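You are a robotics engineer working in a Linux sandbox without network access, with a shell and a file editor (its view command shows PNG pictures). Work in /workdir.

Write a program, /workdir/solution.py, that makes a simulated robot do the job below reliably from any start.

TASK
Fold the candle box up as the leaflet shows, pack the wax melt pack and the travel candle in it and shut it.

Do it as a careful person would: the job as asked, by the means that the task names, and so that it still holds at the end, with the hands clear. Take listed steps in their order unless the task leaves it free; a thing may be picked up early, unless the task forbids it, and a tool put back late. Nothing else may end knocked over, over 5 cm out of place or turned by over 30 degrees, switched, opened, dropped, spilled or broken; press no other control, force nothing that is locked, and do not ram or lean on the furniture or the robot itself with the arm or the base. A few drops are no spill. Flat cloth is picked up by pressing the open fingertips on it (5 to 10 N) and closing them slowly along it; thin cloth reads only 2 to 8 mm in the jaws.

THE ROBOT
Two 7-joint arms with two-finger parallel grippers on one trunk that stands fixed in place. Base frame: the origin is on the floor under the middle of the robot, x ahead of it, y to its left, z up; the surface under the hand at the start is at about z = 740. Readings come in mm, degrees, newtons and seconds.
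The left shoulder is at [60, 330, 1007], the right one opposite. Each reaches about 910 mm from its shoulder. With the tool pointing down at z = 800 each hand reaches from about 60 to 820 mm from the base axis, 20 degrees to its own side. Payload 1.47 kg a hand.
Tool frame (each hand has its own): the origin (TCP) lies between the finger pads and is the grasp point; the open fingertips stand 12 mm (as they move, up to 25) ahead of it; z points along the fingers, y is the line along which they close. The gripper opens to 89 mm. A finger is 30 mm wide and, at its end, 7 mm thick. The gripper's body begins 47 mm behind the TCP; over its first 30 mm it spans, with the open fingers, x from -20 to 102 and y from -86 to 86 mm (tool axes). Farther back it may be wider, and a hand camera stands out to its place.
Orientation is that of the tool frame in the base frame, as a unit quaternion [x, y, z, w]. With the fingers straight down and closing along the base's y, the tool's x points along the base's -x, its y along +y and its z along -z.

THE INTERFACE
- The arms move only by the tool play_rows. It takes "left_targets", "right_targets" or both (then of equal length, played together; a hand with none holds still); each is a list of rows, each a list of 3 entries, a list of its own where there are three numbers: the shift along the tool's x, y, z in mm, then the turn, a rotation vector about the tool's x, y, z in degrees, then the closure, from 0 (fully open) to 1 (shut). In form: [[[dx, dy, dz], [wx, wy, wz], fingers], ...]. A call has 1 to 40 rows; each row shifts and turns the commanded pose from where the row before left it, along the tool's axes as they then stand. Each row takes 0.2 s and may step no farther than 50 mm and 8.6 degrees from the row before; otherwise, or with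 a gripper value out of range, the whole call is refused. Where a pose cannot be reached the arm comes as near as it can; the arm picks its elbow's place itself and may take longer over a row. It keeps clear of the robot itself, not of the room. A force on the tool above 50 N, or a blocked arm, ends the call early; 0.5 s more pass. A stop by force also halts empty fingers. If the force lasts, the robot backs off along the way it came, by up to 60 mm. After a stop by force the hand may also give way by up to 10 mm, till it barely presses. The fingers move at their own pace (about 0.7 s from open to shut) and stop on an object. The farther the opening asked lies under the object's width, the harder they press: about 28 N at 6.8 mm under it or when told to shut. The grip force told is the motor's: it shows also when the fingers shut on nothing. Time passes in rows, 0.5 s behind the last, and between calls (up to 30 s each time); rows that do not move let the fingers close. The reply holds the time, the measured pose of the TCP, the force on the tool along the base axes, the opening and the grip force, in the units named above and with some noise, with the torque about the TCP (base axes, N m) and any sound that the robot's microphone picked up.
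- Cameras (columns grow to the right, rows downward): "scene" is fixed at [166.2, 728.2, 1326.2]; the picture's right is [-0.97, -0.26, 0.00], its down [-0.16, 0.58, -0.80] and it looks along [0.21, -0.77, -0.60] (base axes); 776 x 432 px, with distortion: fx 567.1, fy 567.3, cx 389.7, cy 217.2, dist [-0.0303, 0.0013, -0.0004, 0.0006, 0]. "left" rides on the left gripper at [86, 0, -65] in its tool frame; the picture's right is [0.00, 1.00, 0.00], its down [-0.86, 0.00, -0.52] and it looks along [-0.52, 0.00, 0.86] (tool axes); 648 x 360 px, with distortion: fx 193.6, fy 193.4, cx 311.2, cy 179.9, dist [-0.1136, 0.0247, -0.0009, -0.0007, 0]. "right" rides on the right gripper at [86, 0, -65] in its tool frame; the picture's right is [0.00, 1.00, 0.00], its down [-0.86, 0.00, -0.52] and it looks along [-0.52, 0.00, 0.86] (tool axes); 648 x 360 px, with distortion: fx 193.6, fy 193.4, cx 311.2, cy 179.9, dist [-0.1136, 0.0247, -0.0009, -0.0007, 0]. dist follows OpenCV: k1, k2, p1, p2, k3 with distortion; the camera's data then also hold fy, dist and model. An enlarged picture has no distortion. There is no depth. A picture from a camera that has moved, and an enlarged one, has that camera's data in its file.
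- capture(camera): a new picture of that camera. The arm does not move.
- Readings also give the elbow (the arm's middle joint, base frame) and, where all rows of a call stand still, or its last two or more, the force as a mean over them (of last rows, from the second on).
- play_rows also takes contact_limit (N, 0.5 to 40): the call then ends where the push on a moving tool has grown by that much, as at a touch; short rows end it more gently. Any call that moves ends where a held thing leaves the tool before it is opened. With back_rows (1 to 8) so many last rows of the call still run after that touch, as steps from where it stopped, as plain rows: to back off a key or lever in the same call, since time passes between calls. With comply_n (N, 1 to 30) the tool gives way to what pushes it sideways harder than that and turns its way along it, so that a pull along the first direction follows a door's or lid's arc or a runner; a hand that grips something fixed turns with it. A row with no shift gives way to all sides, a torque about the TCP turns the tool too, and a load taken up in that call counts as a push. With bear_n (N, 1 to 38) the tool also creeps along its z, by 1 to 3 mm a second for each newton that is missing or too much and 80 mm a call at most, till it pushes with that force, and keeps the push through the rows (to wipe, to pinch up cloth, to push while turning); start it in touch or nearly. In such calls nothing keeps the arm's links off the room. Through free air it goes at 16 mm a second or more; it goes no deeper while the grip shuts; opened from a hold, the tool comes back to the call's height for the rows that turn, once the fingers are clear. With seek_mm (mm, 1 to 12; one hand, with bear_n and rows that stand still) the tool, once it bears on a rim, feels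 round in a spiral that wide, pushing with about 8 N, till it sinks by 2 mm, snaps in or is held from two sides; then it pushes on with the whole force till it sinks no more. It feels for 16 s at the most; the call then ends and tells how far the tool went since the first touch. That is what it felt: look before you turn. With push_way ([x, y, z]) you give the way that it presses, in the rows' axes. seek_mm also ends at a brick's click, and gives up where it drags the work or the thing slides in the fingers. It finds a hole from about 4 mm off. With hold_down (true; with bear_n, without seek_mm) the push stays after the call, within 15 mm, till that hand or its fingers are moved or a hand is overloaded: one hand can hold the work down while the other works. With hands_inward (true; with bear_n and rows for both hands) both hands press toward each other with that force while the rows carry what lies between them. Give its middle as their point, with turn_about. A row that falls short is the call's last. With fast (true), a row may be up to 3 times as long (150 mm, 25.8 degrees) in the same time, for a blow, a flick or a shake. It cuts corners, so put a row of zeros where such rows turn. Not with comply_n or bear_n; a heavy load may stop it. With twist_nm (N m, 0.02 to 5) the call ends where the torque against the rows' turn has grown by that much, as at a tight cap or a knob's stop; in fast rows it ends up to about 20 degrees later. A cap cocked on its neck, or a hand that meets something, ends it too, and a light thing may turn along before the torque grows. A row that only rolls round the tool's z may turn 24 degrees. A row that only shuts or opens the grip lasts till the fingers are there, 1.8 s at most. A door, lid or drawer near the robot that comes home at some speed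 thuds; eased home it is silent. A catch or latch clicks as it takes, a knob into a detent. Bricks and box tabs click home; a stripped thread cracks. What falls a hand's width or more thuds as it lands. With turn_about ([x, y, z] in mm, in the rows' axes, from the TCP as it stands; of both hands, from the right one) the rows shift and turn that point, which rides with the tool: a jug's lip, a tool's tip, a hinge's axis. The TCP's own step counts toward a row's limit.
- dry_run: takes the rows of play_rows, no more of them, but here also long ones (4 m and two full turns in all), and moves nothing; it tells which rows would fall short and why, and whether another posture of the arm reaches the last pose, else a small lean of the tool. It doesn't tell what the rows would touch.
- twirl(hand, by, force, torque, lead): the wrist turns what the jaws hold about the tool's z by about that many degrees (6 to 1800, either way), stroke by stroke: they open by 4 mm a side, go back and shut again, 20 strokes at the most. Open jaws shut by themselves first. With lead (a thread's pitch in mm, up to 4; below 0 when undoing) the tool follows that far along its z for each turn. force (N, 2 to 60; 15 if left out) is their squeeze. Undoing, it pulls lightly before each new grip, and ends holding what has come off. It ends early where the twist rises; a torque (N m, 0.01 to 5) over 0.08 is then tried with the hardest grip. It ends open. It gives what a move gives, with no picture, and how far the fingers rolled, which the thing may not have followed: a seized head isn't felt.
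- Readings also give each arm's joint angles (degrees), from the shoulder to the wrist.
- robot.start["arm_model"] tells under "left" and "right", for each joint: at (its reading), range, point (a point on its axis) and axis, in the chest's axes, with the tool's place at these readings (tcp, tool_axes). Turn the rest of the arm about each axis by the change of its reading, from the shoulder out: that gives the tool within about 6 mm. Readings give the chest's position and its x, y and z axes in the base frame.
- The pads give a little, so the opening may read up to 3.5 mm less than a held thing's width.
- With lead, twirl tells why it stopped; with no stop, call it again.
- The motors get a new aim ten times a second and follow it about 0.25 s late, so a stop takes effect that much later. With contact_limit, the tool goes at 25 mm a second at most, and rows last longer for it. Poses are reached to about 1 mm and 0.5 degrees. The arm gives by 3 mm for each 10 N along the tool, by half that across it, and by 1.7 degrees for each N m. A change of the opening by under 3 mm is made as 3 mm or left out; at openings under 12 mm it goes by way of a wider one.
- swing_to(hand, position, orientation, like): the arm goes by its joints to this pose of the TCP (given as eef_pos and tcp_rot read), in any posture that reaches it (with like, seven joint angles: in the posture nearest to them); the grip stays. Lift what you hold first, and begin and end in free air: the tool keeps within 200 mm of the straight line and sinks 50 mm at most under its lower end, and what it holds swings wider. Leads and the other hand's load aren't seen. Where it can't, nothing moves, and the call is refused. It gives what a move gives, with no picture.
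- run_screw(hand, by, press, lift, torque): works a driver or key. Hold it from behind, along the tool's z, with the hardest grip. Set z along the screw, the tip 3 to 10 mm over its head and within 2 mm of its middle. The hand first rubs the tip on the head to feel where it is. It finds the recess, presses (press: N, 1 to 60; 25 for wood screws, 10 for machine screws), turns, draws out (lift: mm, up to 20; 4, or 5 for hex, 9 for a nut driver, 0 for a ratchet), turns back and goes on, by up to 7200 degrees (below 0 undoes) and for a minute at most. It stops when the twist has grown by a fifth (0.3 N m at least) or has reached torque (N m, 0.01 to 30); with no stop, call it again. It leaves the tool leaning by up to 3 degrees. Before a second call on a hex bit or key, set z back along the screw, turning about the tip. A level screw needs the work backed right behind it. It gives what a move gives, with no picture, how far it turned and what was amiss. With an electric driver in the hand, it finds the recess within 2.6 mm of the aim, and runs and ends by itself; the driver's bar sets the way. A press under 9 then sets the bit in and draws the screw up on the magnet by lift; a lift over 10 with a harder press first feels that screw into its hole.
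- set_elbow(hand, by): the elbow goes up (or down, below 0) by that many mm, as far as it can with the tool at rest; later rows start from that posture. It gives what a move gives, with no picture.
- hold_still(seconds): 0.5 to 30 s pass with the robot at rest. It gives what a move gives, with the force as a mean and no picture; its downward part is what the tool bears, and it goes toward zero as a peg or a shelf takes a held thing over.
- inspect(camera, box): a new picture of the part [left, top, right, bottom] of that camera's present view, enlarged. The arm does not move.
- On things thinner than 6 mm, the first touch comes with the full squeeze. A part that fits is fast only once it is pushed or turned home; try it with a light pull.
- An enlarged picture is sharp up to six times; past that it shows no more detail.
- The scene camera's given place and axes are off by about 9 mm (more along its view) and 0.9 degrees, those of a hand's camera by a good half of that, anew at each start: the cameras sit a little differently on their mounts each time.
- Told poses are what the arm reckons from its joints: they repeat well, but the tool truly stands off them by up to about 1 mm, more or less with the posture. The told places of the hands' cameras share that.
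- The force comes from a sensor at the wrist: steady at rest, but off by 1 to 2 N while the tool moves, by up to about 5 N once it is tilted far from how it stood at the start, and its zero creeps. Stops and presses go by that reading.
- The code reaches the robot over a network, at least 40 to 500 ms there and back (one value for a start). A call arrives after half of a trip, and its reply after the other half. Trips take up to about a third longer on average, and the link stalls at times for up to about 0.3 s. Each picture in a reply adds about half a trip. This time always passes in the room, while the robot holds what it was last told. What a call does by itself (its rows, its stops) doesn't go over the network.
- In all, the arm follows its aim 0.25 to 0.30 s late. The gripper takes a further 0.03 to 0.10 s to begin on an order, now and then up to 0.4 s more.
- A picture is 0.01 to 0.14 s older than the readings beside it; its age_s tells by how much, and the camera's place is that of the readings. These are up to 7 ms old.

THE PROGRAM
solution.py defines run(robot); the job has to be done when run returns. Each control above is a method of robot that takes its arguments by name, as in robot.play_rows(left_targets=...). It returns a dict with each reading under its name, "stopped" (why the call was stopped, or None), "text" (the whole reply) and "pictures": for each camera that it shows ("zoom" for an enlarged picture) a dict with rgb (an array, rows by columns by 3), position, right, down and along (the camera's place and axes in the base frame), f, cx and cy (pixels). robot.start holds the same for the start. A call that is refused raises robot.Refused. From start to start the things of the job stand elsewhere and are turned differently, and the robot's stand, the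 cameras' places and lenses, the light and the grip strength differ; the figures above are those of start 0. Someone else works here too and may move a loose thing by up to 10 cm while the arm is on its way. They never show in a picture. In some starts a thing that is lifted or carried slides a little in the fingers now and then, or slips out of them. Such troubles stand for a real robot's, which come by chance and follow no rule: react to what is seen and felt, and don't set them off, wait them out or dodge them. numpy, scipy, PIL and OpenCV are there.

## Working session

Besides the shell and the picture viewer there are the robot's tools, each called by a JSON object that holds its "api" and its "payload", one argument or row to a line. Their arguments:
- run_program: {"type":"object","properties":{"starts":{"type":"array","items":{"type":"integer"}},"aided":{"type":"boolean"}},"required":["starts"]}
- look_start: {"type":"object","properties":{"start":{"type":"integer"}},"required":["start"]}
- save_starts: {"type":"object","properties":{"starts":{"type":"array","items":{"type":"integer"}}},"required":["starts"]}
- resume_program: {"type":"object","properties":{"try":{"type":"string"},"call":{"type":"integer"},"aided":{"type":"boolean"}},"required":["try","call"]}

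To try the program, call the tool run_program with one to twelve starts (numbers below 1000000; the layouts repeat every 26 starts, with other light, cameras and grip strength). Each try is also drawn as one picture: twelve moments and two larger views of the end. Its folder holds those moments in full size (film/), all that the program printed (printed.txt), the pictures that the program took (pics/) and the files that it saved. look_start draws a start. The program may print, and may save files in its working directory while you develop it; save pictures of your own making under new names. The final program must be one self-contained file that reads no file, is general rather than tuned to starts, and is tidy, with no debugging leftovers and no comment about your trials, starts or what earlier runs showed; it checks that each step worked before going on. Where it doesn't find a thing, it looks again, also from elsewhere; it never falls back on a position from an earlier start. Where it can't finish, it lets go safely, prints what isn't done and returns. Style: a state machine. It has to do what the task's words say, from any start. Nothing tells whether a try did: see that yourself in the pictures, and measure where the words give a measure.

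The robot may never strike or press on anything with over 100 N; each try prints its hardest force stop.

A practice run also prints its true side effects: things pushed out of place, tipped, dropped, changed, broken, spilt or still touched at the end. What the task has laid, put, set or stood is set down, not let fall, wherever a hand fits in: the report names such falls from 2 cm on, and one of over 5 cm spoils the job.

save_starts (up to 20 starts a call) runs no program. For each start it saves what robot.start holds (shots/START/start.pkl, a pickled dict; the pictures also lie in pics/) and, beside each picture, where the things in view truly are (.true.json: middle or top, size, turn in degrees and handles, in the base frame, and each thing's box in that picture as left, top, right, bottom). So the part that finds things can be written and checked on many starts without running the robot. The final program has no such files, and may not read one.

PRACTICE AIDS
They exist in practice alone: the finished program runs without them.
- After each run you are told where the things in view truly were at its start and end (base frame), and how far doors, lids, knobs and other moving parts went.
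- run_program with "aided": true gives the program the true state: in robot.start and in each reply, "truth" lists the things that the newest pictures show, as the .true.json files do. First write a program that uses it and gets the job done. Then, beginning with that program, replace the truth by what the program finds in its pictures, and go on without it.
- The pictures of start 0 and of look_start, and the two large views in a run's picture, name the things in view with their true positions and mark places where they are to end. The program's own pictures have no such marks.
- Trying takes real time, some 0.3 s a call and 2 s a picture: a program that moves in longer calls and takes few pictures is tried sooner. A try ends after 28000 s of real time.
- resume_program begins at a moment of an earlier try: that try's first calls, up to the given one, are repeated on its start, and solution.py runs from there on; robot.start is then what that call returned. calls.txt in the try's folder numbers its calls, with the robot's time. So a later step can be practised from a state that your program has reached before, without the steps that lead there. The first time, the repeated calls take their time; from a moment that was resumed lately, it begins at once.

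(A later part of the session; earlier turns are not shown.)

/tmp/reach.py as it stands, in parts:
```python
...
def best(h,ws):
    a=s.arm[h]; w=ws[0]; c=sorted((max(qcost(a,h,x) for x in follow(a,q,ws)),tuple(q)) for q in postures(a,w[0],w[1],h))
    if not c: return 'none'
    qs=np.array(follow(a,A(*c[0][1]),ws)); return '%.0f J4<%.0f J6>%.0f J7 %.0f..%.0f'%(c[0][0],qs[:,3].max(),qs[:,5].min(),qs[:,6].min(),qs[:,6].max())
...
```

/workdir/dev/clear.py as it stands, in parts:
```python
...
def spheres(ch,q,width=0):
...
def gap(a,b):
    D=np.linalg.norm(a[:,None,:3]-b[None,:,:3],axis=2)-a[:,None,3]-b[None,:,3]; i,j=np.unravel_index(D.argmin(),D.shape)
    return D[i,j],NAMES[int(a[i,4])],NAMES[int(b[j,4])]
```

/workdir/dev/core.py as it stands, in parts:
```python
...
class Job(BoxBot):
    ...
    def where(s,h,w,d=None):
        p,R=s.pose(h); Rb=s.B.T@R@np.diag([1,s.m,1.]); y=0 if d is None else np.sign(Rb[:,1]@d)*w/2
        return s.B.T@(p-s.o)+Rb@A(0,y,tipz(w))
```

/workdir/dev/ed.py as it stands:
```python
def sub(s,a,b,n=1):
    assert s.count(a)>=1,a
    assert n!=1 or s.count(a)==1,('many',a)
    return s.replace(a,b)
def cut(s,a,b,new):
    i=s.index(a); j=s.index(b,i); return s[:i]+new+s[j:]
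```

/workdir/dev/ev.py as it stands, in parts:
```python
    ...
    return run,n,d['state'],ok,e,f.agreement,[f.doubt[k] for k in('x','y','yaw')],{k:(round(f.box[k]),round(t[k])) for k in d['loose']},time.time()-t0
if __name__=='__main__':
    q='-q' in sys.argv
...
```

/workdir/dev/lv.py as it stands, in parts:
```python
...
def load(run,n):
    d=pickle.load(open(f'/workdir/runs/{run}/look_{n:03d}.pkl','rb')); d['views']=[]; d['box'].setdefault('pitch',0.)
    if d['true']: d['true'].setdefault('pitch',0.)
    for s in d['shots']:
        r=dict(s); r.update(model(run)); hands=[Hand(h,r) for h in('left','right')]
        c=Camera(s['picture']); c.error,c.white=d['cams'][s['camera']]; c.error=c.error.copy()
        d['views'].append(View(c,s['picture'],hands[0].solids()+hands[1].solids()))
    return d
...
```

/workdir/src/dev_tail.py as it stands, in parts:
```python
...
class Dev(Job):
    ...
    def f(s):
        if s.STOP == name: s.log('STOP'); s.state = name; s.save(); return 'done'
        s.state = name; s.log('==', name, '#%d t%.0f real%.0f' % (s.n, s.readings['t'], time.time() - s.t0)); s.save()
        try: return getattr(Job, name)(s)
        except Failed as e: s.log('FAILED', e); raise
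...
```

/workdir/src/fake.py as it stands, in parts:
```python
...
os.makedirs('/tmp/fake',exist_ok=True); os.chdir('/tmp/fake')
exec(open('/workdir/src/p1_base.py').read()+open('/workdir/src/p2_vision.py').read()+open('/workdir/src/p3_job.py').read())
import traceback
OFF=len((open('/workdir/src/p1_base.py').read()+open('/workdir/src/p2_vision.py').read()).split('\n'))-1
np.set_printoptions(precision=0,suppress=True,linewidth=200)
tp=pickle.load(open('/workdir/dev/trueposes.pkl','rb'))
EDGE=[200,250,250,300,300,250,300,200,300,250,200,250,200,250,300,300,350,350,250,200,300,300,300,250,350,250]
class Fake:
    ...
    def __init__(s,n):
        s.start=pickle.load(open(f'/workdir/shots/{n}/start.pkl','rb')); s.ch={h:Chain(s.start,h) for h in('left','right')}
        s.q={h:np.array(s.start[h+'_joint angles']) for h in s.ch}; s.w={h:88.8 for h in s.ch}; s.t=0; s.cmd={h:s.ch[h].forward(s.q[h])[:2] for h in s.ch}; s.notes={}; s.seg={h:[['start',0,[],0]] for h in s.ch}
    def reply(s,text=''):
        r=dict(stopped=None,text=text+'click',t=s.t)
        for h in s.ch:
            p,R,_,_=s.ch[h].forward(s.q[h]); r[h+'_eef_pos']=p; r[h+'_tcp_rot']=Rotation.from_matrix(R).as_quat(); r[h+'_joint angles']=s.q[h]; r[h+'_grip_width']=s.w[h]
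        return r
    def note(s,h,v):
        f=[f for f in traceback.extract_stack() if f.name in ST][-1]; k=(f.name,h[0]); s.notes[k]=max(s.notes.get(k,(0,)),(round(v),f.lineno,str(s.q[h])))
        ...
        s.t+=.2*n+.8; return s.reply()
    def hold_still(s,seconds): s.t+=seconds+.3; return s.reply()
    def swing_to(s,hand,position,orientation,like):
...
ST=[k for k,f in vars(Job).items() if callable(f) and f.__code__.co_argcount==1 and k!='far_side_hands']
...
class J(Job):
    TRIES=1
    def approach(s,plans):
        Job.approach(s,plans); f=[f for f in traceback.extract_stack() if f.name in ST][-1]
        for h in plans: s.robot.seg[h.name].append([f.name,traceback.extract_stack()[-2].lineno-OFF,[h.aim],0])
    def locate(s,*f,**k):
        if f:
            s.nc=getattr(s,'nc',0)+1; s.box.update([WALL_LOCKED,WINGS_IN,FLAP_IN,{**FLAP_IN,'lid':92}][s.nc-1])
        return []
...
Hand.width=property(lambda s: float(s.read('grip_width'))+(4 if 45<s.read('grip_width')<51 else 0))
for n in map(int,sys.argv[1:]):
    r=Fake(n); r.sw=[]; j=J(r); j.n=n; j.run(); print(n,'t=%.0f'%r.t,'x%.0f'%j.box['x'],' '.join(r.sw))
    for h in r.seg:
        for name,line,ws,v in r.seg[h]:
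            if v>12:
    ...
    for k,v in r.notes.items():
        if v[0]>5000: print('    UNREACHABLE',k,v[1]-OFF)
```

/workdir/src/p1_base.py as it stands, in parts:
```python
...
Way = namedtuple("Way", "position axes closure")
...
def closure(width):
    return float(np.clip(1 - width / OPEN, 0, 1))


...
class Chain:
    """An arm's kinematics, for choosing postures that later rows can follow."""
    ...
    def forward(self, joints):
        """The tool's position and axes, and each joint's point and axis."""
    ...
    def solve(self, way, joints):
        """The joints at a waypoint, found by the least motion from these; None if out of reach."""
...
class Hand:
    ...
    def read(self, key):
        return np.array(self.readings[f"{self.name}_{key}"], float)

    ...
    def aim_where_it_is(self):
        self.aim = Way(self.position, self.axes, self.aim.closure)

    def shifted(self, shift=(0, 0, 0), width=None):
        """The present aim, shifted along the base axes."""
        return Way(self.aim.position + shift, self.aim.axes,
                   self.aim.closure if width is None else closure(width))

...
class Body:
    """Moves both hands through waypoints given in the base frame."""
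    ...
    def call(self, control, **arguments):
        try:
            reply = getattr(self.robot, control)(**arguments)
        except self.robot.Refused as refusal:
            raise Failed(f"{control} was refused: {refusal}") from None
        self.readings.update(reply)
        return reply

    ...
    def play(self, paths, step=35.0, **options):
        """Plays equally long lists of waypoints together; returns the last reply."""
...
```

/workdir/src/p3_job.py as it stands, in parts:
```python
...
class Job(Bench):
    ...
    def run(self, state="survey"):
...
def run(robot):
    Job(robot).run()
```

```bash
cd /workdir; python - <<'E'
exec(open('/workdir/dev/ed.py').read())
s=open('src/fake.py').read()
s=cut(s,"    def note(s,h,v):","    def hold_still","""    def where(s):
        st=traceback.extract_stack(); f=[f for f in st if f.name in ST][-1]; g=[f for f in st if f.name in ST or f.name in ('fold_side','fold_ears','pack','lift_far_edge')][-1]; return f.name,g.lineno-OFF
    def play_rows(s,**k):
        w=s.where(); n=max(len(k.get(h+'_targets',[])) for h in s.ch); assert n<=40
        for i in range(n):
            for h in s.ch:
                if h+'_targets' not in k: continue
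                d,r,g=k[h+'_targets'][i]
                assert np.linalg.norm(d)<=50 and (np.linalg.norm(r)<=8.6 or np.linalg.norm(r[:2])<.02 and np.linalg.norm(d)<.02),(d,r)
                p,R=s.cmd[h]; s.cmd[h]=(p+R@d,R@Rotation.from_rotvec(r,degrees=True).as_matrix()); s.w[h]=88.8*(1-g)
                q=s.ch[h].solve(Way(*s.cmd[h],0),s.q[h])
                if q is None: s.bad.append((*w,h))
                else: s.q[h]=q
            s.rec.append((*w,s.q['left'].copy(),s.q['right'].copy(),s.w['left'],s.w['right']))
        s.t+=.2*n+.8; return s.reply()
""")
s=sub(s,"s.notes={}; s.seg={h:[['start',0,[],0]] for h in s.ch}","s.rec=[]; s.bad=[]")
s=cut(s,"    def approach(s,plans):","    def locate(","")
s=s[:s.index("for n in map(int,sys.argv[1:]):")]+'''for n in map(int,sys.argv[1:]):
    r=Fake(n); r.sw=[]; j=J(r); j.n=n; j.run(os.environ.get('FROM','survey'))
    pickle.dump(dict(rec=r.rec,bad=r.bad,sw=r.sw,t=r.t,middle=j.middle,mirror=j.box['mirror']),open(f'/tmp/fake/rec{n}.pkl','wb'))
'''
s=sub(s,"    TRIES=1\n","    TRIES=1\n    def __getattribute__(s,k): return (lambda:'done') if k==os.environ.get('STOP') else object.__getattribute__(s,k)\n")
open('src/fake.py','w').write(s)
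E
cat > dev/rep.py <<'E'
"report on fake records: worst cases per state"
import sys,pickle,glob; sys.path.insert(0,'/workdir/dev')
exec(open('/workdir/src/p1_base.py').read())
from clear import *
from multiprocessing import Pool
np.set_printoptions(precision=0,suppress=True,linewidth=200)
def one(n):
    d=pickle.load(open(f'/tmp/fake/rec{n}.pkl','rb')); st=pickle.load(open(f'/workdir/shots/{n}/start.pkl','rb')); ch=[Chain(st,h) for h in('left','right')]; out={}
    def put(*k,v,x): out[k]=min(out.get(k,(1e9,)),(round(float(v)),n,x))
    last=[None,None]; S=[None,None]
    for i,(state,line,ql,qr,wl,wr) in enumerate(d['rec']):
        if i%2 and i+1<len(d['rec']) and d['rec'][i+1][1]==line: continue
        for k,(q,w) in enumerate(((ql,wl),(qr,wr))):
            if last[k] is not None and np.array_equal(last[k],q): continue
            last[k]=q; S[k]=spheres(ch[k],q,w); m=np.minimum(q-ch[k].low,ch[k].high-q)
            put(state,'lim',v=m.min(),x=f'{"LR"[k]}{m.argmin()+1}:{line}'); put(state,'j6',v=abs(q[5]),x=f'{"LR"[k]}:{line}')
            if k: _,_,P,A=ch[1].forward(q); put(state,'wall',v=530-d['middle']-(-P[3,1]+85*abs(A[3,1])+55),x=f':{line}')
        g=gap(*S); put(state,'gap',v=g[0],x=f'{g[1]}-{g[2]}:{line}')
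    return out,d
if __name__=='__main__':
    ns=[int(a) for a in sys.argv[1:]] or range(26); R=Pool(2).map(one,ns); T={}
    for out,d in R:
        for k,v in out.items(): T.setdefault(k,[]).append(v)
    LIM=dict(lim=14,j6=12,wall=-8,gap=15)
    for k,v in T.items():
        v=sorted(v); b=[x for x in v if x[0]<LIM[k[1]]]
        if b: print(k[0],k[1],len(b),' '.join('%d#%d(%s)'%x for x in b[:6]))
    for n,(o,d) in zip(ns,R):
        if d['bad']: print('UNREACHABLE',n,sorted(set(d['bad'])))
    print('t',np.mean([d['t'] for o,d in R]),'swings',np.mean([len(d['sw']) for o,d in R]))
E
cat > dev/allfake.sh <<'E'
cd /workdir; export OMP_NUM_THREADS=1; python src/fake.py 0 1 2 3 4 5 6 7 8 9 10 11 12 > /tmp/f1.txt 2>&1 & python src/fake.py 13 14 15 16 17 18 19 20 21 22 23 24 25 > /tmp/f2.txt 2>&1; wait; cat /tmp/f1.txt /tmp/f2.txt | grep -v "folded, packed" | head -20; python dev/rep.py | cut -c1-${1:-200}
E
time sh dev/allfake.sh
```

```text
survey wall 1 -9#4(:-665)
crease_near_side gap 26 -43#18(fore-wrist:254) -42#10(fore-wrist:254) -41#24(fore-wrist:254) -38#16(fore-wrist:254) -34#22(fore-wrist:254) -33#17(fore-wrist:254)
fold_near_side lim 6 5#20(R7:348) 6#2(R7:348) 6#8(L7:348) 6#25(R7:348) 9#11(R7:348) 10#9(L7:356)
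fold_near_side j6 4 5#2(R:352) 5#8(L:352) 5#25(R:352) 9#5(R:351)
fold_near_side gap 5 -63#18(fore-fore:350) -31#10(fore-wrist:350) -16#22(fore-fore:350) -2#24(upper-wrist:350) 9#16(fore-wrist:350)
crease_far_side lim 5 -39#25(R7:300) -26#2(R7:300) -26#3(R7:300) -20#20(R7:300) 13#18(R7:300)
crease_far_side gap 24 -85#10(fore-wrist:314) -79#18(fore-wrist:314) -68#12(fore-wrist:314) -39#16(fore-wrist:314) -24#22(fore-wrist:314) -22#8(wrist-fore:314)
crease_far_side wall 3 -113#25(:300) -110#2(:300) -76#20(:300)
fold_far_side gap 1 14#18(upper-wrist:348)
fold_front_ears lim 4 6#0(L4:385) 11#13(L4:385) 13#1(L4:385) 13#7(L4:385)
fold_front_wall lim 6 -3#21(L1:445) 6#19(L1:445) 11#3(R7:466) 11#6(R7:466) 11#8(R7:466) 12#4(L7:457)
fold_front_wall gap 15 -70#24(fore-wrist:457) -54#22(fore-wrist:457) -8#2(wrist-fore:457) -5#25(wrist-fore:457) 1#14(fore-wrist:464) 7#10(wrist-body:464)
check_front_wall lim 2 7#19(L1:471) 11#21(L1:471)
check_front_wall gap 11 -26#24(fore-wrist:471) 3#23(wrist-wrist:471) 7#1(fore-wrist:471) 7#21(wrist-wrist:471) 7#22(wrist-wrist:471) 8#2(finger-finger:471)
crease_lid lim 6 7#22(R5:511) 7#23(R5:511) 8#21(R5:511) 9#17(R7:531) 12#13(R1:511) 12#16(R7:531)
crease_lid wall 9 -21#0(:530) -19#7(:530) -18#13(:530) -16#12(:530) -15#20(:544) -14#10(:524)
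pack_wax lim 1 8#20(R7:598)
pack_candle lim 1 9#11(L1:613)
pack_candle wall 1 -9#10(:597)
pack_candle gap 3 13#2(wrist-plug:610) 13#4(wrist-plug:610) 13#25(wrist-plug:610)
tuck_wings lim 10 8#14(L4:681) 10#1(L4:681) 10#12(L4:681) 11#0(L4:681) 11#7(L4:681) 11#10(L4:681)
UNREACHABLE 24 [('pack_wax', 610, 'right')]
t 542.6307692307693 swings 9.346153846153847
real	1m26.232s
user	2m37.698s
sys	0m6.770s
```

```bash
cd /workdir; cat > /tmp/mk.py <<'E'
import sys,pickle; sys.path.insert(0,'/workdir/dev')
exec(open('/workdir/src/p1_base.py').read())
from clear import *
rng=np.random.default_rng(0); C=[]
st=pickle.load(open('/workdir/shots/0/start.pkl','rb')); ch=[Chain(st,h) for h in('left','right')]
for n in range(26):
    d=pickle.load(open(f'/tmp/fake/rec{n}.pkl','rb')); best={}
    for r in d['rec'][::6]:
        g=gap(spheres(ch[0],r[2]),spheres(ch[1],r[3]))[0]; _,_,P,A=ch[1].forward(r[3])
        if -P[3,1]+85*abs(A[3,1])+55<500 and np.abs([r[2],r[3]]).max()<165: best[r[0]]=min(best.get(r[0],(1e9,)),(g,r[2].tolist(),r[3].tolist()))
    C+=[(k,*v) for k,v in best.items() if v[0]<45]
print(len(C)); pickle.dump(C,open('/workdir/dev/configs.pkl','wb'))
E
python /tmp/mk.py; cat src/p1_base.py > solution.py; cat >> solution.py <<'E'
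import pickle,time
def run(robot):
    b=Body(robot); C=pickle.load(open('/workdir/dev/configs.pkl','rb')); rng=np.random.default_rng(int(abs(robot.start['left_eef_pos'][0])*10)); out=[]; t0=time.time()
    for i in rng.permutation(len(C))[:16]:
        name,g,ql,qr=C[i]; todo=[]
        for h,q,s in zip(b.hands,(ql,qr),(1,-1)):
            p,R,_,_=h.chain.forward(np.array(q)); w=Way(p+(0,s*(45+max(0,-g)/2),110),R,1.); q=h.chain.solve(w,np.array(q))
            if q is not None:
                _,_,P,A=h.chain.forward(q)
                if s>0 or -P[3,1]+85*abs(A[3,1])+55<530: todo.append((h,w,q))
        for h,w,q in todo+todo[:1]:
            if np.linalg.norm(h.position-w.position)>5:
                try: b.call('swing_to',hand=h.name,position=w.position.tolist(),like=q.tolist(),orientation=Rotation.from_matrix(w.axes).as_quat().tolist())
                except Failed as e: pass
        for h,o in (b.hands,b.hands[::-1]):
            for k in range(7):
                P=o.chain.forward(o.joints)[2]; Q=h.chain.forward(h.joints)[2]
                d=[o.position-h.position,P[5]-Q[5],(P[5]+P[3])/2-Q[5],P[5]-(Q[5]+Q[3])/2][k%4]; d=d/np.linalg.norm(d)+rng.normal(0,.3,3)*(k>3); d=d/np.linalg.norm(d)*6
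                try: r=robot.dry_run(**{h.name+'_targets':[[(h.axes.T@d).tolist(),[0,0,0],closure(h.width)]]*40})
                except robot.Refused as e: print(e); continue
                out.append(dict(hand=h.name,d=d,ql=b.left.joints,qr=b.right.joints,w=(b.left.width,b.right.width),text=r['text']))
        if len(out)==14*4:
            for h in b.hands: h.aim_where_it_is()
            b.play({h:[h.shifted(width=0)]*4 for h in b.hands})
        pickle.dump(dict(out=out,start={k:robot.start[k] for k in('arm_model','chest position','chest axes')}),open('probe.pkl','wb'))
    print(len(out),time.time()-t0,out[0]['text'][:600])
E
python - <<'E'
import pickle
for n in range(26): print(n,round(pickle.load(open(f'/tmp/fake/rec{n}.pkl','rb'))['middle']),end='; ')
E
```

```text
152
0 62; 1 62; 2 -38; 3 -88; 4 62; 5 12; 6 -88; 7 62; 8 -88; 9 -51; 10 62; 11 12; 12 62; 13 62; 14 62; 15 -38; 16 12; 17 -38; 18 62; 19 12; 20 12; 21 -38; 22 -38; 23 -38; 24 62; 25 -38; 
```

{"api": "run_program", "payload": {
  "starts": [3,6,8,15],
  "aided": true
}}

```text
start 3: the program ran to its end; ended at 117 s after 260 calls; force stops 0; side effects: none; picture: runs/056_start3/film.png
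truly, at the start (base frame, mm): candle box middle [426.0, 49.0, 742.0], turned 174.0 degrees; wax melt pack middle [608.0, -228.0, 752.0], turned -159.0 degrees; candle box inside top [426.0, 48.0, 744.0], turned 174.0 degrees; travel candle middle [607.0, 34.0, 754.0], turned -85.0 degrees; candle box lid flap middle [403.0, -186.0, 742.0], turned to -0.0 degrees (shut 90.0, open 0.0); candle box left lid wing middle [489.0, -122.0, 742.0], turned to -0.0 degrees (shut 90.0, open 0.0); candle box inner wall middle [439.0, 178.0, 744.0], turned to 0.0 degrees (shut 90.0, open 0.0); candle box wall top middle [437.0, 156.0, 743.0], turned to 0.0 degrees (shut 90.0, open 0.0); candle box front wall middle [435.0, 133.0, 743.0], turned to 0.3 degrees (shut 90.0, open 0.0); yellow t-shirt middle [440.0, 286.0, 768.0], its own corners (two of the hem, then the upper outer ends) [[377.0, 304.0, 742.0], [406.0, 217.0, 742.0], [437.0, 189.0, 741.0], [396.0, 368.0, 741.0]], the middle of its top edge [540.0, 265.0, 742.0], 21% lying open; candle box lid middle [410.0, -112.0, 742.0], turned to 0.3 degrees (shut 90.0, open 0.0); candle box right front ear middle [347.0, 143.0, 743.0], turned to -0.0 degrees (shut 90.0, open 0.0); candle box left front ear middle [523.0, 125.0, 743.0], turned to -0.0 degrees (shut 90.0, open 0.0); towel middle [469.0, -411.0, 759.0], its own corners [[376.0, -414.0, 741.0], [459.0, -455.0, 741.0], [593.0, -432.0, 741.0], [540.0, -406.0, 772.0]], 20% lying open; candle box left back ear middle [506.0, -42.0, 742.0], turned to 0.2 degrees (shut 90.0, open 0.0); candle box right side middle [338.0, 58.0, 742.0], turned to -0.0 degrees (shut 90.0, open 0.0)
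truly, at the end (base frame, mm): candle box middle [426.0, 49.0, 742.0], turned 174.0 degrees; wax melt pack middle [608.0, -228.0, 752.0], turned -159.0 degrees; candle box inside top [426.0, 48.0, 744.0], turned 174.0 degrees; travel candle middle [607.0, 34.0, 754.0], turned -85.0 degrees; candle box right back ear middle [330.0, -24.0, 742.0], turned to 0.3 degrees (shut 90.0, open 0.0); candle box right lid wing middle [332.0, -107.0, 742.0], turned to -0.0 degrees (shut 90.0, open 0.0); candle box right side middle [338.0, 58.0, 742.0], turned to -0.0 degrees (shut 90.0, open 0.0); candle box back wall middle [418.0, -34.0, 742.0], turned to 0.2 degrees (shut 90.0, open 0.0); candle box lid middle [410.0, -112.0, 742.0], turned to 0.3 degrees (shut 90.0, open 0.0); candle box front wall middle [435.0, 133.0, 743.0], turned to 0.3 degrees (shut 90.0, open 0.0); candle box right front ear middle [347.0, 143.0, 743.0], turned to -0.0 degrees (shut 90.0, open 0.0); candle box wall top middle [437.0, 156.0, 743.0], turned to 0.0 degrees (shut 90.0, open 0.0); candle box inner wall middle [439.0, 178.0, 744.0], turned to 0.0 degrees (shut 90.0, open 0.0); candle box lid flap middle [403.0, -186.0, 742.0], turned to -0.0 degrees (shut 90.0, open 0.0); candle box left front ear middle [523.0, 125.0, 743.0], turned to -0.0 degrees (shut 90.0, open 0.0); candle box left side middle [515.0, 41.0, 742.0], turned to -0.0 degrees (shut 90.0, open 0.0)
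truly, parts that move: candle box lid flap turns from 90 (shut) to 0 (open) degrees: -0 at the start, -0 to -0 on the way, -0 at the end; candle box left lid wing turns from 90 (shut) to 0 (open) degrees: -0 at the start, -0 to -0 on the way, -0 at the end; candle box inner wall turns from 90 (shut) to 0 (open) degrees: 0 at the start, 0 to 0 on the way, 0 at the end; candle box wall top turns from 90 (shut) to 0 (open) degrees: 0 at the start, 0 to 0 on the way, 0 at the end; candle box front wall turns from 90 (shut) to 0 (open) degrees: 0.3 at the start, 0.3 to 0.3 on the way, 0.3 at the end; candle box lid turns from 90 (shut) to 0 (open) degrees: 0.3 at the start, 0.3 to 0.3 on the way, 0.3 at the end; candle box right front ear turns from 90 (shut) to 0 (open) degrees: -0 at the start, -0 to -0 on the way, -0 at the end; candle box left front ear turns from 90 (shut) to 0 (open) degrees: -0 at the start, -0 to -0 on the way, -0 at the end
224 228.8948769569397 left hand would fall short: row 27, 28, 29, 30, 31, 32, 33, 34, 35, 36, 37, 38, 39, 40 (row 27: the arm would meet the other arm; short by 6.0 mm and 0.0 degrees; no clear posture reaches the last pose from here; it does with the tool turned by [-11.0, 11.0, 0.0] degrees about the base axes)

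start 6: the program ran to its end; ended at 176 s after 260 calls; force stops 0; side effects: none; picture: runs/056_start6/film.png
truly, at the start (base frame, mm): candle box middle [455.0, -68.0, 741.0], turned 144.0 degrees; wax melt pack middle [618.0, -197.0, 752.0], turned 29.0 degrees; candle box inside top [454.0, -69.0, 743.0], turned 144.0 degrees; travel candle middle [613.0, 71.0, 754.0], turned -90.0 degrees; candle box right front ear middle [434.0, 53.0, 741.0], turned to -0.0 degrees (shut 90.0, open 0.0); yellow t-shirt middle [440.0, 286.0, 768.0], its own corners (two of the hem, then the upper outer ends) [[377.0, 304.0, 742.0], [406.0, 217.0, 742.0], [436.0, 190.0, 741.0], [396.0, 368.0, 741.0]], the middle of its top edge [540.0, 265.0, 742.0], 20% lying open; candle box inner wall middle [531.0, 37.0, 741.0], turned to 0.0 degrees (shut 90.0, open 0.0); candle box wall top middle [518.0, 18.0, 741.0], turned to 0.0 degrees (shut 90.0, open 0.0); candle box front wall middle [505.0, 0.0, 741.0], turned to -0.0 degrees (shut 90.0, open 0.0); candle box right side middle [384.0, -16.0, 741.0], turned to 0.0 degrees (shut 90.0, open 0.0); candle box left lid wing middle [422.0, -248.0, 741.0], turned to 0.0 degrees (shut 90.0, open 0.0); candle box lid middle [360.0, -199.0, 741.0], turned to -0.0 degrees (shut 90.0, open 0.0); candle box lid flap middle [317.0, -259.0, 741.0], turned to 0.0 degrees (shut 90.0, open 0.0); candle box left front ear middle [577.0, -51.0, 741.0], turned to -0.0 degrees (shut 90.0, open 0.0); candle box left back ear middle [478.0, -187.0, 741.0], turned to 0.0 degrees (shut 90.0, open 0.0); candle box back wall middle [406.0, -136.0, 741.0], turned to -0.0 degrees (shut 90.0, open 0.0)
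truly, at the end (base frame, mm): candle box middle [455.0, -68.0, 741.0], turned 144.0 degrees; wax melt pack middle [618.0, -197.0, 752.0], turned 29.0 degrees; candle box inside top [454.0, -69.0, 743.0], turned 144.0 degrees; travel candle middle [613.0, 71.0, 754.0], turned -90.0 degrees; candle box back wall middle [406.0, -136.0, 741.0], turned to -0.0 degrees (shut 90.0, open 0.0); candle box left lid wing middle [422.0, -248.0, 741.0], turned to 0.0 degrees (shut 90.0, open 0.0); candle box lid middle [360.0, -199.0, 741.0], turned to -0.0 degrees (shut 90.0, open 0.0); candle box left back ear middle [478.0, -187.0, 741.0], turned to 0.0 degrees (shut 90.0, open 0.0); candle box lid flap middle [317.0, -259.0, 741.0], turned to 0.0 degrees (shut 90.0, open 0.0); candle box right lid wing middle [295.0, -155.0, 741.0], turned to 0.0 degrees (shut 90.0, open 0.0); candle box left side middle [527.0, -120.0, 741.0], turned to -0.0 degrees (shut 90.0, open 0.0); candle box right back ear middle [335.0, -83.0, 741.0], turned to 0.0 degrees (shut 90.0, open 0.0); candle box right side middle [384.0, -16.0, 741.0], turned to 0.0 degrees (shut 90.0, open 0.0); candle box front wall middle [505.0, 0.0, 741.0], turned to -0.0 degrees (shut 90.0, open 0.0); candle box left front ear middle [577.0, -51.0, 741.0], turned to -0.0 degrees (shut 90.0, open 0.0); towel middle [469.0, -411.0, 759.0], its own corners [[376.0, -414.0, 741.0], [459.0, -455.0, 741.0], [593.0, -432.0, 741.0], [540.0, -406.0, 772.0]], 20% lying open
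truly, parts that move: candle box right front ear turns from 90 (shut) to 0 (open) degrees: -0 at the start, -0 to -0 on the way, -0 at the end; candle box inner wall turns from 90 (shut) to 0 (open) degrees: 0 at the start, 0 to 0 on the way, 0 at the end; candle box wall top turns from 90 (shut) to 0 (open) degrees: 0 at the start, 0 to 0 on the way, 0 at the end; candle box front wall turns from 90 (shut) to 0 (open) degrees: -0 at the start, -0 to -0 on the way, -0 at the end; candle box right side turns from 90 (shut) to 0 (open) degrees: 0 at the start, 0 to 0 on the way, 0 at the end; candle box left lid wing turns from 90 (shut) to 0 (open) degrees: 0 at the start, 0 to 0 on the way, 0 at the end; candle box lid turns from 90 (shut) to 0 (open) degrees: -0 at the start, -0 to -0 on the way, -0 at the end; candle box lid flap turns from 90 (shut) to 0 (open) degrees: 0 at the start, 0 to 0 on the way, 0 at the end
224 292.3105185031891 left hand would fall short: row 31, 32, 33, 34, 35, 36, 37, 38, 39, 40 (row 31: the arm would meet the other arm; short by 6.0 mm and 0.0 degrees; no clear posture reaches the last pose from here; it does with the tool turned by [-21.0, 21.0, 0.0] degrees about the base axes)

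start 8: the program ran to its end; ended at 220 s after 259 calls; force stops 0; side effects: none; picture: runs/056_start8/film.png
truly, at the start (base frame, mm): candle box middle [436.0, -4.0, 741.0], turned 170.0 degrees; wax melt pack middle [610.0, -216.0, 752.0], turned 137.0 degrees; candle box inside top [436.0, -6.0, 743.0], turned 170.0 degrees; travel candle middle [617.0, 73.0, 754.0], turned -82.0 degrees; candle box lid middle [407.0, -164.0, 741.0], turned to -0.0 degrees (shut 90.0, open 0.0); candle box lid flap middle [393.0, -237.0, 741.0], turned to 0.0 degrees (shut 90.0, open 0.0); candle box left lid wing middle [484.0, -181.0, 741.0], turned to 0.0 degrees (shut 90.0, open 0.0); candle box right lid wing middle [329.0, -152.0, 741.0], turned to 0.0 degrees (shut 90.0, open 0.0); candle box back wall middle [421.0, -87.0, 741.0], turned to -0.0 degrees (shut 90.0, open 0.0); candle box left back ear middle [508.0, -102.0, 741.0], turned to 0.0 degrees (shut 90.0, open 0.0); yellow t-shirt middle [440.0, 286.0, 768.0], its own corners (two of the hem, then the upper outer ends) [[377.0, 304.0, 742.0], [406.0, 217.0, 742.0], [436.0, 190.0, 741.0], [396.0, 368.0, 741.0]], the middle of its top edge [540.0, 265.0, 742.0], 20% lying open; candle box right back ear middle [334.0, -70.0, 741.0], turned to 0.0 degrees (shut 90.0, open 0.0); candle box inner wall middle [459.0, 123.0, 741.0], turned to 0.0 degrees (shut 90.0, open 0.0); candle box wall top middle [455.0, 101.0, 741.0], turned to 0.0 degrees (shut 90.0, open 0.0); candle box right front ear middle [364.0, 95.0, 741.0], turned to -0.0 degrees (shut 90.0, open 0.0); candle box front wall middle [451.0, 78.0, 741.0], turned to -0.0 degrees (shut 90.0, open 0.0)
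truly, at the end (base frame, mm): candle box middle [436.0, -4.0, 741.0], turned 170.0 degrees; wax melt pack middle [610.0, -216.0, 752.0], turned 137.0 degrees; candle box inside top [436.0, -6.0, 743.0], turned 170.0 degrees; travel candle middle [617.0, 73.0, 754.0], turned -82.0 degrees; candle box inner wall middle [459.0, 123.0, 741.0], turned to 0.0 degrees (shut 90.0, open 0.0); candle box wall top middle [455.0, 101.0, 741.0], turned to 0.0 degrees (shut 90.0, open 0.0); candle box front wall middle [451.0, 78.0, 741.0], turned to -0.0 degrees (shut 90.0, open 0.0); candle box right front ear middle [364.0, 95.0, 741.0], turned to -0.0 degrees (shut 90.0, open 0.0); candle box right side middle [349.0, 12.0, 741.0], turned to 0.0 degrees (shut 90.0, open 0.0); yellow t-shirt middle [440.0, 286.0, 768.0], its own corners (two of the hem, then the upper outer ends) [[377.0, 304.0, 742.0], [406.0, 217.0, 742.0], [436.0, 190.0, 741.0], [396.0, 368.0, 741.0]], the middle of its top edge [540.0, 265.0, 742.0], 20% lying open; candle box left front ear middle [538.0, 63.0, 741.0], turned to -0.0 degrees (shut 90.0, open 0.0); candle box right back ear middle [334.0, -70.0, 741.0], turned to 0.0 degrees (shut 90.0, open 0.0); candle box back wall middle [421.0, -87.0, 741.0], turned to -0.0 degrees (shut 90.0, open 0.0); candle box left side middle [523.0, -20.0, 741.0], turned to -0.0 degrees (shut 90.0, open 0.0); candle box right lid wing middle [329.0, -152.0, 741.0], turned to 0.0 degrees (shut 90.0, open 0.0); candle box lid middle [407.0, -164.0, 741.0], turned to -0.0 degrees (shut 90.0, open 0.0)
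truly, parts that move: candle box lid turns from 90 (shut) to 0 (open) degrees: -0 at the start, -0 to -0 on the way, -0 at the end; candle box lid flap turns from 90 (shut) to 0 (open) degrees: 0 at the start, 0 to 0 on the way, 0 at the end; candle box left lid wing turns from 90 (shut) to 0 (open) degrees: 0 at the start, 0 to 0 on the way, 0 at the end; candle box right lid wing turns from 90 (shut) to 0 (open) degrees: 0 at the start, 0 to 0 on the way, 0 at the end; candle box back wall turns from 90 (shut) to 0 (open) degrees: -0 at the start, -0 to -0 on the way, -0 at the end; candle box left back ear turns from 90 (shut) to 0 (open) degrees: 0 at the start, 0 to 0 on the way, 0 at the end; candle box right back ear turns from 90 (shut) to 0 (open) degrees: 0 at the start, 0 to 0 on the way, 0 at the end; candle box inner wall turns from 90 (shut) to 0 (open) degrees: 0 at the start, 0 to 0 on the way, 0 at the end
224 322.07464122772217 left hand would fall short: row 37, 38, 39, 40 (row 37: the arm would meet the other arm; short by 5.0 mm and 0.0 degrees; no clear posture reaches the last pose from here; it does with the tool turned by [-11.0, -10.0, 2.0] degrees about the base axes)

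start 15: the program ran to its end; ended at 169 s after 259 calls; force stops 0; side effects: none; picture: runs/056_start15/film.png
truly, at the start (base frame, mm): candle box middle [452.0, 96.0, 742.0], turned 164.0 degrees; wax melt pack middle [588.0, -181.0, 752.0], turned -165.0 degrees; candle box inside top [451.0, 95.0, 744.0], turned 164.0 degrees; travel candle middle [629.0, 148.0, 754.0], turned -57.0 degrees; candle box lid flap middle [387.0, -131.0, 742.0], turned to 0.0 degrees (shut 90.0, open 0.0); candle box left lid wing middle [482.0, -84.0, 742.0], turned to 0.0 degrees (shut 90.0, open 0.0); candle box lid middle [407.0, -59.0, 742.0], turned to 0.2 degrees (shut 90.0, open 0.0); candle box right lid wing middle [331.0, -40.0, 742.0], turned to -0.0 degrees (shut 90.0, open 0.0); candle box left back ear middle [514.0, -8.0, 742.0], turned to 0.2 degrees (shut 90.0, open 0.0); candle box back wall middle [429.0, 16.0, 742.0], turned to 0.2 degrees (shut 90.0, open 0.0); yellow t-shirt middle [440.0, 336.0, 768.0], its own corners (two of the hem, then the upper outer ends) [[377.0, 354.0, 742.0], [406.0, 267.0, 742.0], [436.0, 240.0, 741.0], [396.0, 418.0, 741.0]], the middle of its top edge [540.0, 315.0, 742.0], 21% lying open; candle box right back ear middle [344.0, 41.0, 742.0], turned to 0.0 degrees (shut 90.0, open 0.0); towel middle [469.0, -361.0, 759.0], its own corners [[375.0, -364.0, 741.0], [459.0, -405.0, 741.0], [593.0, -382.0, 741.0], [540.0, -356.0, 772.0]], 20% lying open; candle box inner wall middle [488.0, 221.0, 743.0], turned to 0.0 degrees (shut 90.0, open 0.0); candle box wall top middle [481.0, 199.0, 743.0], turned to 0.0 degrees (shut 90.0, open 0.0); candle box left side middle [537.0, 72.0, 742.0], turned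 to -0.0 degrees (shut 90.0, open 0.0)
truly, at the end (base frame, mm): candle box middle [452.0, 96.0, 742.0], turned 164.0 degrees; wax melt pack middle [588.0, -181.0, 752.0], turned -165.0 degrees; candle box inside top [451.0, 95.0, 744.0], turned 164.0 degrees; travel candle middle [629.0, 148.0, 754.0], turned -57.0 degrees; candle box left lid wing middle [482.0, -84.0, 742.0], turned to 0.0 degrees (shut 90.0, open 0.0); candle box left back ear middle [514.0, -8.0, 742.0], turned to 0.2 degrees (shut 90.0, open 0.0); candle box lid middle [407.0, -59.0, 742.0], turned to 0.2 degrees (shut 90.0, open 0.0); candle box back wall middle [429.0, 16.0, 742.0], turned to 0.2 degrees (shut 90.0, open 0.0); candle box lid flap middle [387.0, -131.0, 742.0], turned to 0.0 degrees (shut 90.0, open 0.0); candle box left side middle [537.0, 72.0, 742.0], turned to -0.0 degrees (shut 90.0, open 0.0); candle box right lid wing middle [331.0, -40.0, 742.0], turned to -0.0 degrees (shut 90.0, open 0.0); candle box right back ear middle [344.0, 41.0, 742.0], turned to 0.0 degrees (shut 90.0, open 0.0); candle box right side middle [367.0, 121.0, 742.0], turned to -0.0 degrees (shut 90.0, open 0.0); candle box right front ear middle [390.0, 203.0, 743.0], turned to -0.0 degrees (shut 90.0, open 0.0); candle box front wall middle [475.0, 177.0, 743.0], turned to 0.0 degrees (shut 90.0, open 0.0); candle box left front ear middle [560.0, 154.0, 743.0], turned to -0.0 degrees (shut 90.0, open 0.0)
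truly, parts that move: candle box lid flap turns from 90 (shut) to 0 (open) degrees: 0 at the start, 0 to 0 on the way, 0 at the end; candle box left lid wing turns from 90 (shut) to 0 (open) degrees: 0 at the start, 0 to 0 on the way, 0 at the end; candle box lid turns from 90 (shut) to 0 (open) degrees: 0.2 at the start, 0.2 to 0.2 on the way, 0.2 at the end; candle box right lid wing turns from 90 (shut) to 0 (open) degrees: -0 at the start, -0 to -0 on the way, -0 at the end; candle box left back ear turns from 90 (shut) to 0 (open) degrees: 0.2 at the start, 0.2 to 0.2 on the way, 0.2 at the end; candle box back wall turns from 90 (shut) to 0 (open) degrees: 0.2 at the start, 0.2 to 0.2 on the way, 0.2 at the end; candle box right back ear turns from 90 (shut) to 0 (open) degrees: 0 at the start, 0 to 0 on the way, 0 at the end; candle box inner wall turns from 90 (shut) to 0 (open) degrees: 0 at the start, 0 to 0 on the way, 0 at the end
224 276.3274004459381 left hand would fall short: row 16, 17, 18, 19, 20, 21, 22, 23, 24, 25, 26, 27, 28, 29, 30, 31, 32, 33, 34, 35, 36, 37, 38, 39, 40 (row 16: the arm would meet the other arm; short by 6.0 mm and 0.0 degrees; no clear posture reaches the last pose from here)
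```

```bash
cd /workdir; cat > dev/probe_fit.py <<'E'
import sys,pickle,glob,re; sys.path.insert(0,'/workdir/dev')
exec(open('/workdir/src/p1_base.py').read())
from clear import *
np.set_printoptions(precision=0,suppress=True,linewidth=200)
D=[]; why=Counter()
for f in sorted(glob.glob('/workdir/runs/056_*/probe.pkl')):
    d=pickle.load(open(f,'rb')); ch=[Chain(d['start'],h) for h in('left','right')]
    for o in d['out']:
        m=re.search(r'\(row (\d+): ([^;]*);',o['text']); k=int(o['hand']=='right'); q=[o['ql'],o['qr']]; why[m.group(2)[:40] if m else 'free']+=1
        n=int(m.group(1)) if m else 41; p,R,_,_=ch[k].forward(q[k]); qq=q[k]; ok=True
        for t in np.linspace(0,n-(.5 if m else 1),max(2,n//3))[1:]:
            qq=ch[k].solve(Way(p+o['d']*t,R,0),qq)
            if qq is None or (np.minimum(qq-ch[k].low,ch[k].high-qq).min()<3): ok=False;break
        if not ok or (m and 'other arm' not in m.group(2)): continue
        q=list(q); q[k]=qq; D.append((bool(m),[ch[i].forward(q[i]) for i in(0,1)],o['w'],gap(spheres(ch[0],q[0],o['w'][0]),spheres(ch[1],q[1],o['w'][1])),q))
print(why); pickle.dump(D,open('/workdir/dev/probes.pkl','wb'))
T={}
for hit,_,w,g,_ in D: T.setdefault((hit,tuple(sorted(g[1:]))),[]).append(g[0])
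for k,v in sorted(T.items()): print(k,len(v),np.percentile(v,[0,25,50,75,100]))
E
python dev/probe_fit.py
```

```text
Counter({'the arm would meet the other arm': 723, 'free': 141, 'joint 1 at its end (1 is at the shoulder': 18, 'the arm is stretched': 7, "the arm would meet the robot's body": 6, 'joint 7 at its end (1 is at the shoulder': 1})
(False, ('body', 'body')) 5 [-39. -38. -38. -37. -22.]
(False, ('body', 'cam')) 17 [-34. -32. -23. -12.   0.]
(False, ('body', 'finger')) 2 [-26. -24. -21. -19. -16.]
(False, ('body', 'knuckle')) 7 [-24. -21. -19.   5.  44.]
(False, ('body', 'plug')) 3 [-22. -19. -17. -17. -17.]
(False, ('body', 'wrist')) 5 [-32. -32. -29. -27. -27.]
(False, ('cam', 'finger')) 5 [-22. -13.  22.  23.  37.]
(False, ('cam', 'knuckle')) 4 [-16.   6.  14.  16.  16.]
(False, ('finger', 'knuckle')) 1 [9. 9. 9. 9. 9.]
(False, ('finger', 'plug')) 1 [-14. -14. -14. -14. -14.]
(False, ('fore', 'fore')) 3 [  7.  22.  36.  68. 100.]
(False, ('fore', 'plug')) 1 [-29. -29. -29. -29. -29.]
(False, ('fore', 'wrist')) 61 [-78. -47. -29. -12.  76.]
(False, ('knuckle', 'knuckle')) 1 [-6. -6. -6. -6. -6.]
(False, ('knuckle', 'plug')) 5 [-22. -19.  10.  11.  32.]
(False, ('knuckle', 'wrist')) 1 [22. 22. 22. 22. 22.]
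(False, ('plug', 'plug')) 4 [-6. 27. 47. 63. 84.]
(False, ('plug', 'upper')) 1 [65. 65. 65. 65. 65.]
(False, ('plug', 'wrist')) 4 [  5.  26.  34.  51. 103.]
(False, ('upper', 'wrist')) 2 [26. 32. 37. 43. 48.]
(False, ('wrist', 'wrist')) 3 [11. 13. 15. 34. 53.]
(True, ('body', 'body')) 79 [-39. -37. -34. -27.   0.]
(True, ('body', 'cam')) 35 [-35. -32. -31. -30. -17.]
(True, ('body', 'finger')) 17 [-30. -18. -16. -10.  -5.]
(True, ('body', 'knuckle')) 33 [-29. -20. -17. -13.  24.]
(True, ('body', 'plug')) 63 [-33. -31. -30. -20.  -5.]
(True, ('body', 'wrist')) 46 [-46. -37. -34. -28.  -7.]
(True, ('cam', 'finger')) 3 [-13. -12. -12.  -9.  -6.]
(True, ('cam', 'knuckle')) 1 [-25. -25. -25. -25. -25.]
(True, ('cam', 'plug')) 1 [-29. -29. -29. -29. -29.]
(True, ('cam', 'wrist')) 2 [-50. -42. -34. -26. -18.]
(True, ('finger', 'finger')) 1 [-21. -21. -21. -21. -21.]
(True, ('finger', 'knuckle')) 6 [-19. -15. -13. -12.  -9.]
(True, ('finger', 'plug')) 9 [-21. -17. -11.  -3.  16.]
(True, ('finger', 'wrist')) 1 [-2. -2. -2. -2. -2.]
(True, ('fore', 'fore')) 1 [44. 44. 44. 44. 44.]
(True, ('fore', 'wrist')) 151 [-79. -32.  -5.   5.  42.]
(True, ('knuckle', 'knuckle')) 9 [-20. -18. -17. -14.  23.]
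(True, ('knuckle', 'plug')) 6 [-19. -12. -11. -10.  -4.]
(True, ('knuckle', 'wrist')) 8 [-31. -25. -14.  -3.   1.]
(True, ('plug', 'plug')) 5 [-25. -24. -17. -16. -10.]
(True, ('plug', 'wrist')) 23 [-27. -20. -14.   1.  18.]
(True, ('upper', 'wrist')) 2 [ 2.  5.  7.  9. 12.]
(True, ('wrist', 'wrist')) 185 [-47. -17.  -3.   7.  33.]
```

```bash
cd /workdir; cat > dev/probe_fit2.py <<'E'
import pickle,numpy as np,sys
from scipy.optimize import least_squares
np.set_printoptions(precision=0,suppress=True,linewidth=200)
D=pickle.load(open('/workdir/dev/probes.pkl','rb'))
D=[d for d in D if set(d[3][1:])&{'fore','wrist','upper'}]
hit=np.array([d[0] for d in D])
def frames(f):
    p,R,P,A=f; F=lambda a,b: np.column_stack([a,b,np.cross(a,b)])
    return [(P[1],F(A[2],A[3])),(P[5],F(A[4],A[3])),(P[5],F(A[4],A[5])),(P[5],F(A[6],A[5])),(p,R)]
O=np.array([[[o for o,_ in frames(f)] for f in d[1]] for d in D]); Rm=np.array([[[r for _,r in frames(f)] for f in d[1]] for d in D])
f=D[0][1][0]; fr=frames(f); print([ (fr[i][1].T@(x-fr[i][0])) for i,x in ((0,f[2][3]),(1,f[2][3]),(3,f[2][6]),(3,f[0]))])
def segd(a,b,c,d):
    u,v,w=b-a,d-c,a-c; A=(u*u).sum(-1)+1e-9;B=(u*v).sum(-1);C=(v*v).sum(-1)+1e-9;Dd=(u*w).sum(-1);E=(v*w).sum(-1)
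    s=np.clip((B*E-C*Dd)/(A*C-B*B+1e-6),0,1); t=np.clip((B*s+E)/C,0,1); s=np.clip((B*t-Dd)/A,0,1)
    return np.linalg.norm(w+s[...,None]*u-t[...,None]*v,axis=-1)
def gaps(links,x):
    x=x.reshape(-1,7); a=O[:,:,links]+np.einsum('nhkij,kj->nhki',Rm[:,:,links],x[:,:3]); b=O[:,:,links]+np.einsum('nhkij,kj->nhki',Rm[:,:,links],x[:,3:6])
    G=segd(a[:,0,:,None],b[:,0,:,None],a[:,1,None],b[:,1,None])-x[:,None,6]-x[None,:,6]; return G.reshape(len(G),-1)
if __name__=='__main__':
  rng=np.random.default_rng(0); best=None
  init=[(0,[0,0,0,290,0,0,50]),(1,[-340,0,0,-150,0,0,45]),(2,[-170,0,0,0,0,0,40]),(2,[0,-30,0,0,30,0,40]),(3,[0,0,0,0,0,76,40]),(3,[0,0,76,100,0,76,40]),(4,[0,0,-210,0,0,-60,35]),(4,[-40,0,-100,90,0,-85,12])]
  links=[i for i,_ in init]; x0=np.array([v for _,v in init],float)
  x0[4:6,[2,5]]*=np.sign((fr[3][1].T@(f[0]-fr[3][0]))[2])
  for k in range(6):
    xs=(x0 if best is None or k<3 else best.x.reshape(-1,7))+rng.normal(0,15,x0.shape)*(k>0)*([1]*6+[.2])
    def res(x): g=gaps(links,x).min(1); return np.r_[np.where(hit,g,np.minimum(g,0)),(x-x0.ravel())*.03]
    r=least_squares(res,xs.ravel(),loss='soft_l1',f_scale=4,max_nfev=40); print(r.cost)
    if best is None or r.cost<best.cost: best=r
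  print(np.c_[links,best.x.reshape(-1,7)]); G=gaps(links,best.x); g=G.min(1); print(np.percentile(g[hit],[0,2,10,50,90,98,100]),np.percentile(g[~hit],[0,10,50]))
  i=G.argmin(1)[hit]; print(np.bincount(np.r_[i//len(links),i%len(links)]))
E
time python dev/probe_fit2.py
```

```text
[array([-293.,   -0.,   53.]), array([342.,  -0.,  77.]), array([-97.,  -0., -76.]), array([-247.,   -0.,  -76.])]
7061.609963520268
7548.865512293665
4684.375379338342
3299.769358296119
2160.727896384351
2027.6893248787105
[[   0.    0.   -1.   -0.  290.   -2.    0.   49.]
 [   1. -296.   58.  -82. -142.  -21.  -19.    1.]
 [   2. -199.  -56.   14.  137.  -99.   40.    2.]
 [   2.  198. -191.  136.  -21.   50.  -34.    2.]
 [   3.  -20.   97.   63.    7.  -27. -158.    2.]
 [   3.  -15.    8.  -83.  134.  -42. -100.    2.]
 [   4. -170.   -4. -272.  102.  -17. -133.    3.]
 [   4. -177.    2. -115.  133.  -68. -184.    2.]]
[-4. -4. -3. -0.  5. 12. 29.] [-3. -2.  4.]
[  0  16 137 176  99  61 186 163]
real	0m55.369s
user	1m4.574s
sys	0m9.719s
```

```bash
cd /workdir; python - <<'E'
s=open('dev/probe_fit2.py').read()
i=s.index('  init='); j=s.index('  for k in range(6)')
s=s[:i]+'''  init=[(0,[0,0,0,-290,0,0,45]),(1,[340,0,40,170,0,0,40]),(2,[170,0,0,0,0,0,30]),(2,[0,-30,0,0,30,0,30]),(3,[0,0,0,0,0,-76,30]),(3,[30,0,-76,-100,0,-76,30]),(4,[0,0,-150,0,0,-60,25])]
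  links=[i for i,_ in init]; x0=np.array([v for _,v in init],float)
'''+s[j:]
s=s.replace("*.03]","*.08]")
open('dev/probe_fit2.py','w').write(s)
E
time OMP_NUM_THREADS=1 python dev/probe_fit2.py
```

```text
[array([-293.,   -0.,   53.]), array([342.,  -0.,  77.]), array([-97.,  -0., -76.]), array([-247.,   -0.,  -76.])]
4709.636875025554
4202.48093185138
4008.572607743662
2577.3340578882035
2231.277814244399
2563.6064096822106
[[   0.   14.  -59.   55. -354.  -93.   98.    1.]
 [   1.  332.  -37.   16.  -75.  -21.   39.    1.]
 [   2.  219.  -56.   32.  -83.  164.  -10.    2.]
 [   2.   69. -101.  161.  -27.  -33.  -85.    2.]
 [   3. -139.   16.   94.   69.   14. -191.    3.]
 [   3. -191.   -2. -204.  138.  -81.   15.    1.]
 [   4.  -80. -103. -288.   -1.   -2.   10.    2.]]
[-5. -4. -3. -0.  5.  7. 20.] [-3. -2.  2.]
[  6 143 133 111 133 119 193]
real	0m37.317s
user	0m31.435s
sys	0m5.835s
```

```bash
cd /workdir; python - <<'E'
s=open('dev/probe_fit2.py').read()
s=s.replace("r=least_squares(res,xs.ravel(),loss='soft_l1',f_scale=4,max_nfev=40)","lo=(x0-[80,80,80,80,80,80,0]); lo[:,6]=22; hi=x0+80; r=least_squares(res,np.clip(xs,lo+1,hi-1).ravel(),bounds=(lo.ravel(),hi.ravel()),loss='soft_l1',f_scale=4,max_nfev=40)").replace("range(6)","range(9)")
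open('dev/probe_fit2.py','w').write(s)
E
time OMP_NUM_THREADS=1 python dev/probe_fit2.py
```

```text
[array([-293.,   -0.,   53.]), array([342.,  -0.,  77.]), array([-97.,  -0., -76.]), array([-247.,   -0.,  -76.])]
16197.950746847557
13452.068269540803
11433.241352039538
11260.903490383305
11049.92863307248
10948.330576760041
10900.596650680527
10939.059586652998
11042.015207431532
[[   0.   -9.   24.   -8. -345.  -80.   38.   65.]
 [   1.  262.   10.   69.  207.  -36.   78.   22.]
 [   2.   90.   -5.  -41.  -47.   -4.   25.   22.]
 [   2.   22.  -57.   33.  -15.   41.   64.   22.]
 [   3.   56.  -55.    9.   30.   15.   -6.   22.]
 [   3.  -29.   -1. -114. -132.  -66.  -98.   22.]
 [   4.  -26.   12.  -98.  -19.  -10. -108.   22.]]
[-37. -29. -16.  -1.  11.  19.  94.] [-43. -12.  11.]
[ 12 102 130 165 110 142 177]
real	1m4.918s
user	0m54.598s
sys	0m9.570s
```

```bash
cd /workdir; cat > /tmp/t.py <<'E'
import sys; sys.path.insert(0,'/workdir/dev')
import pickle,numpy as np
from probe_fit2 import segd
D=pickle.load(open('/workdir/dev/probes.pkl','rb')); hit=np.array([d[0] for d in D])
S=np.array([[[P[1],P[2],P[3],P[5],P[6],p-50*R[:,2],p] for p,R,P,A in d[1]] for d in D])
G=segd(S[:,0,:-1,None],S[:,0,1:,None],S[:,1,None,:-1],S[:,1,None,1:]); n=G.shape[1]; G=G.reshape(len(G),-1); T={}
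for h,g in zip(hit,G): i=g.argmin(); T.setdefault((h,*sorted((i//n,i%n))),[]).append(g.min())
for k,v in sorted(T.items()): print(np.array(k),len(v),np.percentile(v,[0,10,25,50,75,90,100]))
E
python /tmp/t.py
```

```text
[array([-293.,   -0.,   53.]), array([342.,  -0.,  77.]), array([-97.,  -0., -76.]), array([-247.,   -0.,  -76.])]
[0 0 4] 1 [166. 166. 166. 166. 166. 166. 166.]
[0 2 2] 9 [ 85.  95. 101. 109. 118. 126. 146.]
[0 2 3] 54 [ 17.  46.  59.  80.  90. 112. 122.]
[0 2 4] 2 [75. 75. 77. 79. 81. 82. 83.]
[0 3 3] 6 [ 96.  99. 104. 106. 112. 130. 146.]
[0 3 4] 4 [102. 109. 121. 138. 159. 175. 186.]
[0 3 5] 3 [ 53.  63.  77. 100. 152. 183. 204.]
[0 4 4] 14 [ 34.  36.  42.  58.  82. 108. 148.]
[0 4 5] 11 [  2.   5.  35.  62.  89. 111. 136.]
[0 5 5] 32 [ 17.  25.  59.  75. 106. 132. 202.]
[1 2 2] 2 [93. 94. 94. 95. 95. 96. 96.]
[1 2 3] 109 [ 32.  74.  88. 100. 119. 139. 158.]
[1 2 4] 1 [89. 89. 89. 89. 89. 89. 89.]
[1 3 3] 74 [ 50.  74.  79. 106. 116. 124. 136.]
[1 3 4] 22 [ 69.  77.  80. 105. 117. 124. 125.]
[1 3 5] 1 [80. 80. 80. 80. 80. 80. 80.]
[1 4 4] 82 [ 6. 13. 21. 34. 58. 72. 82.]
[1 4 5] 147 [  0.  15.  27.  46.  70.  82. 114.]
[1 5 5] 249 [  3.  24.  46.  70.  85. 110. 137.]
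```

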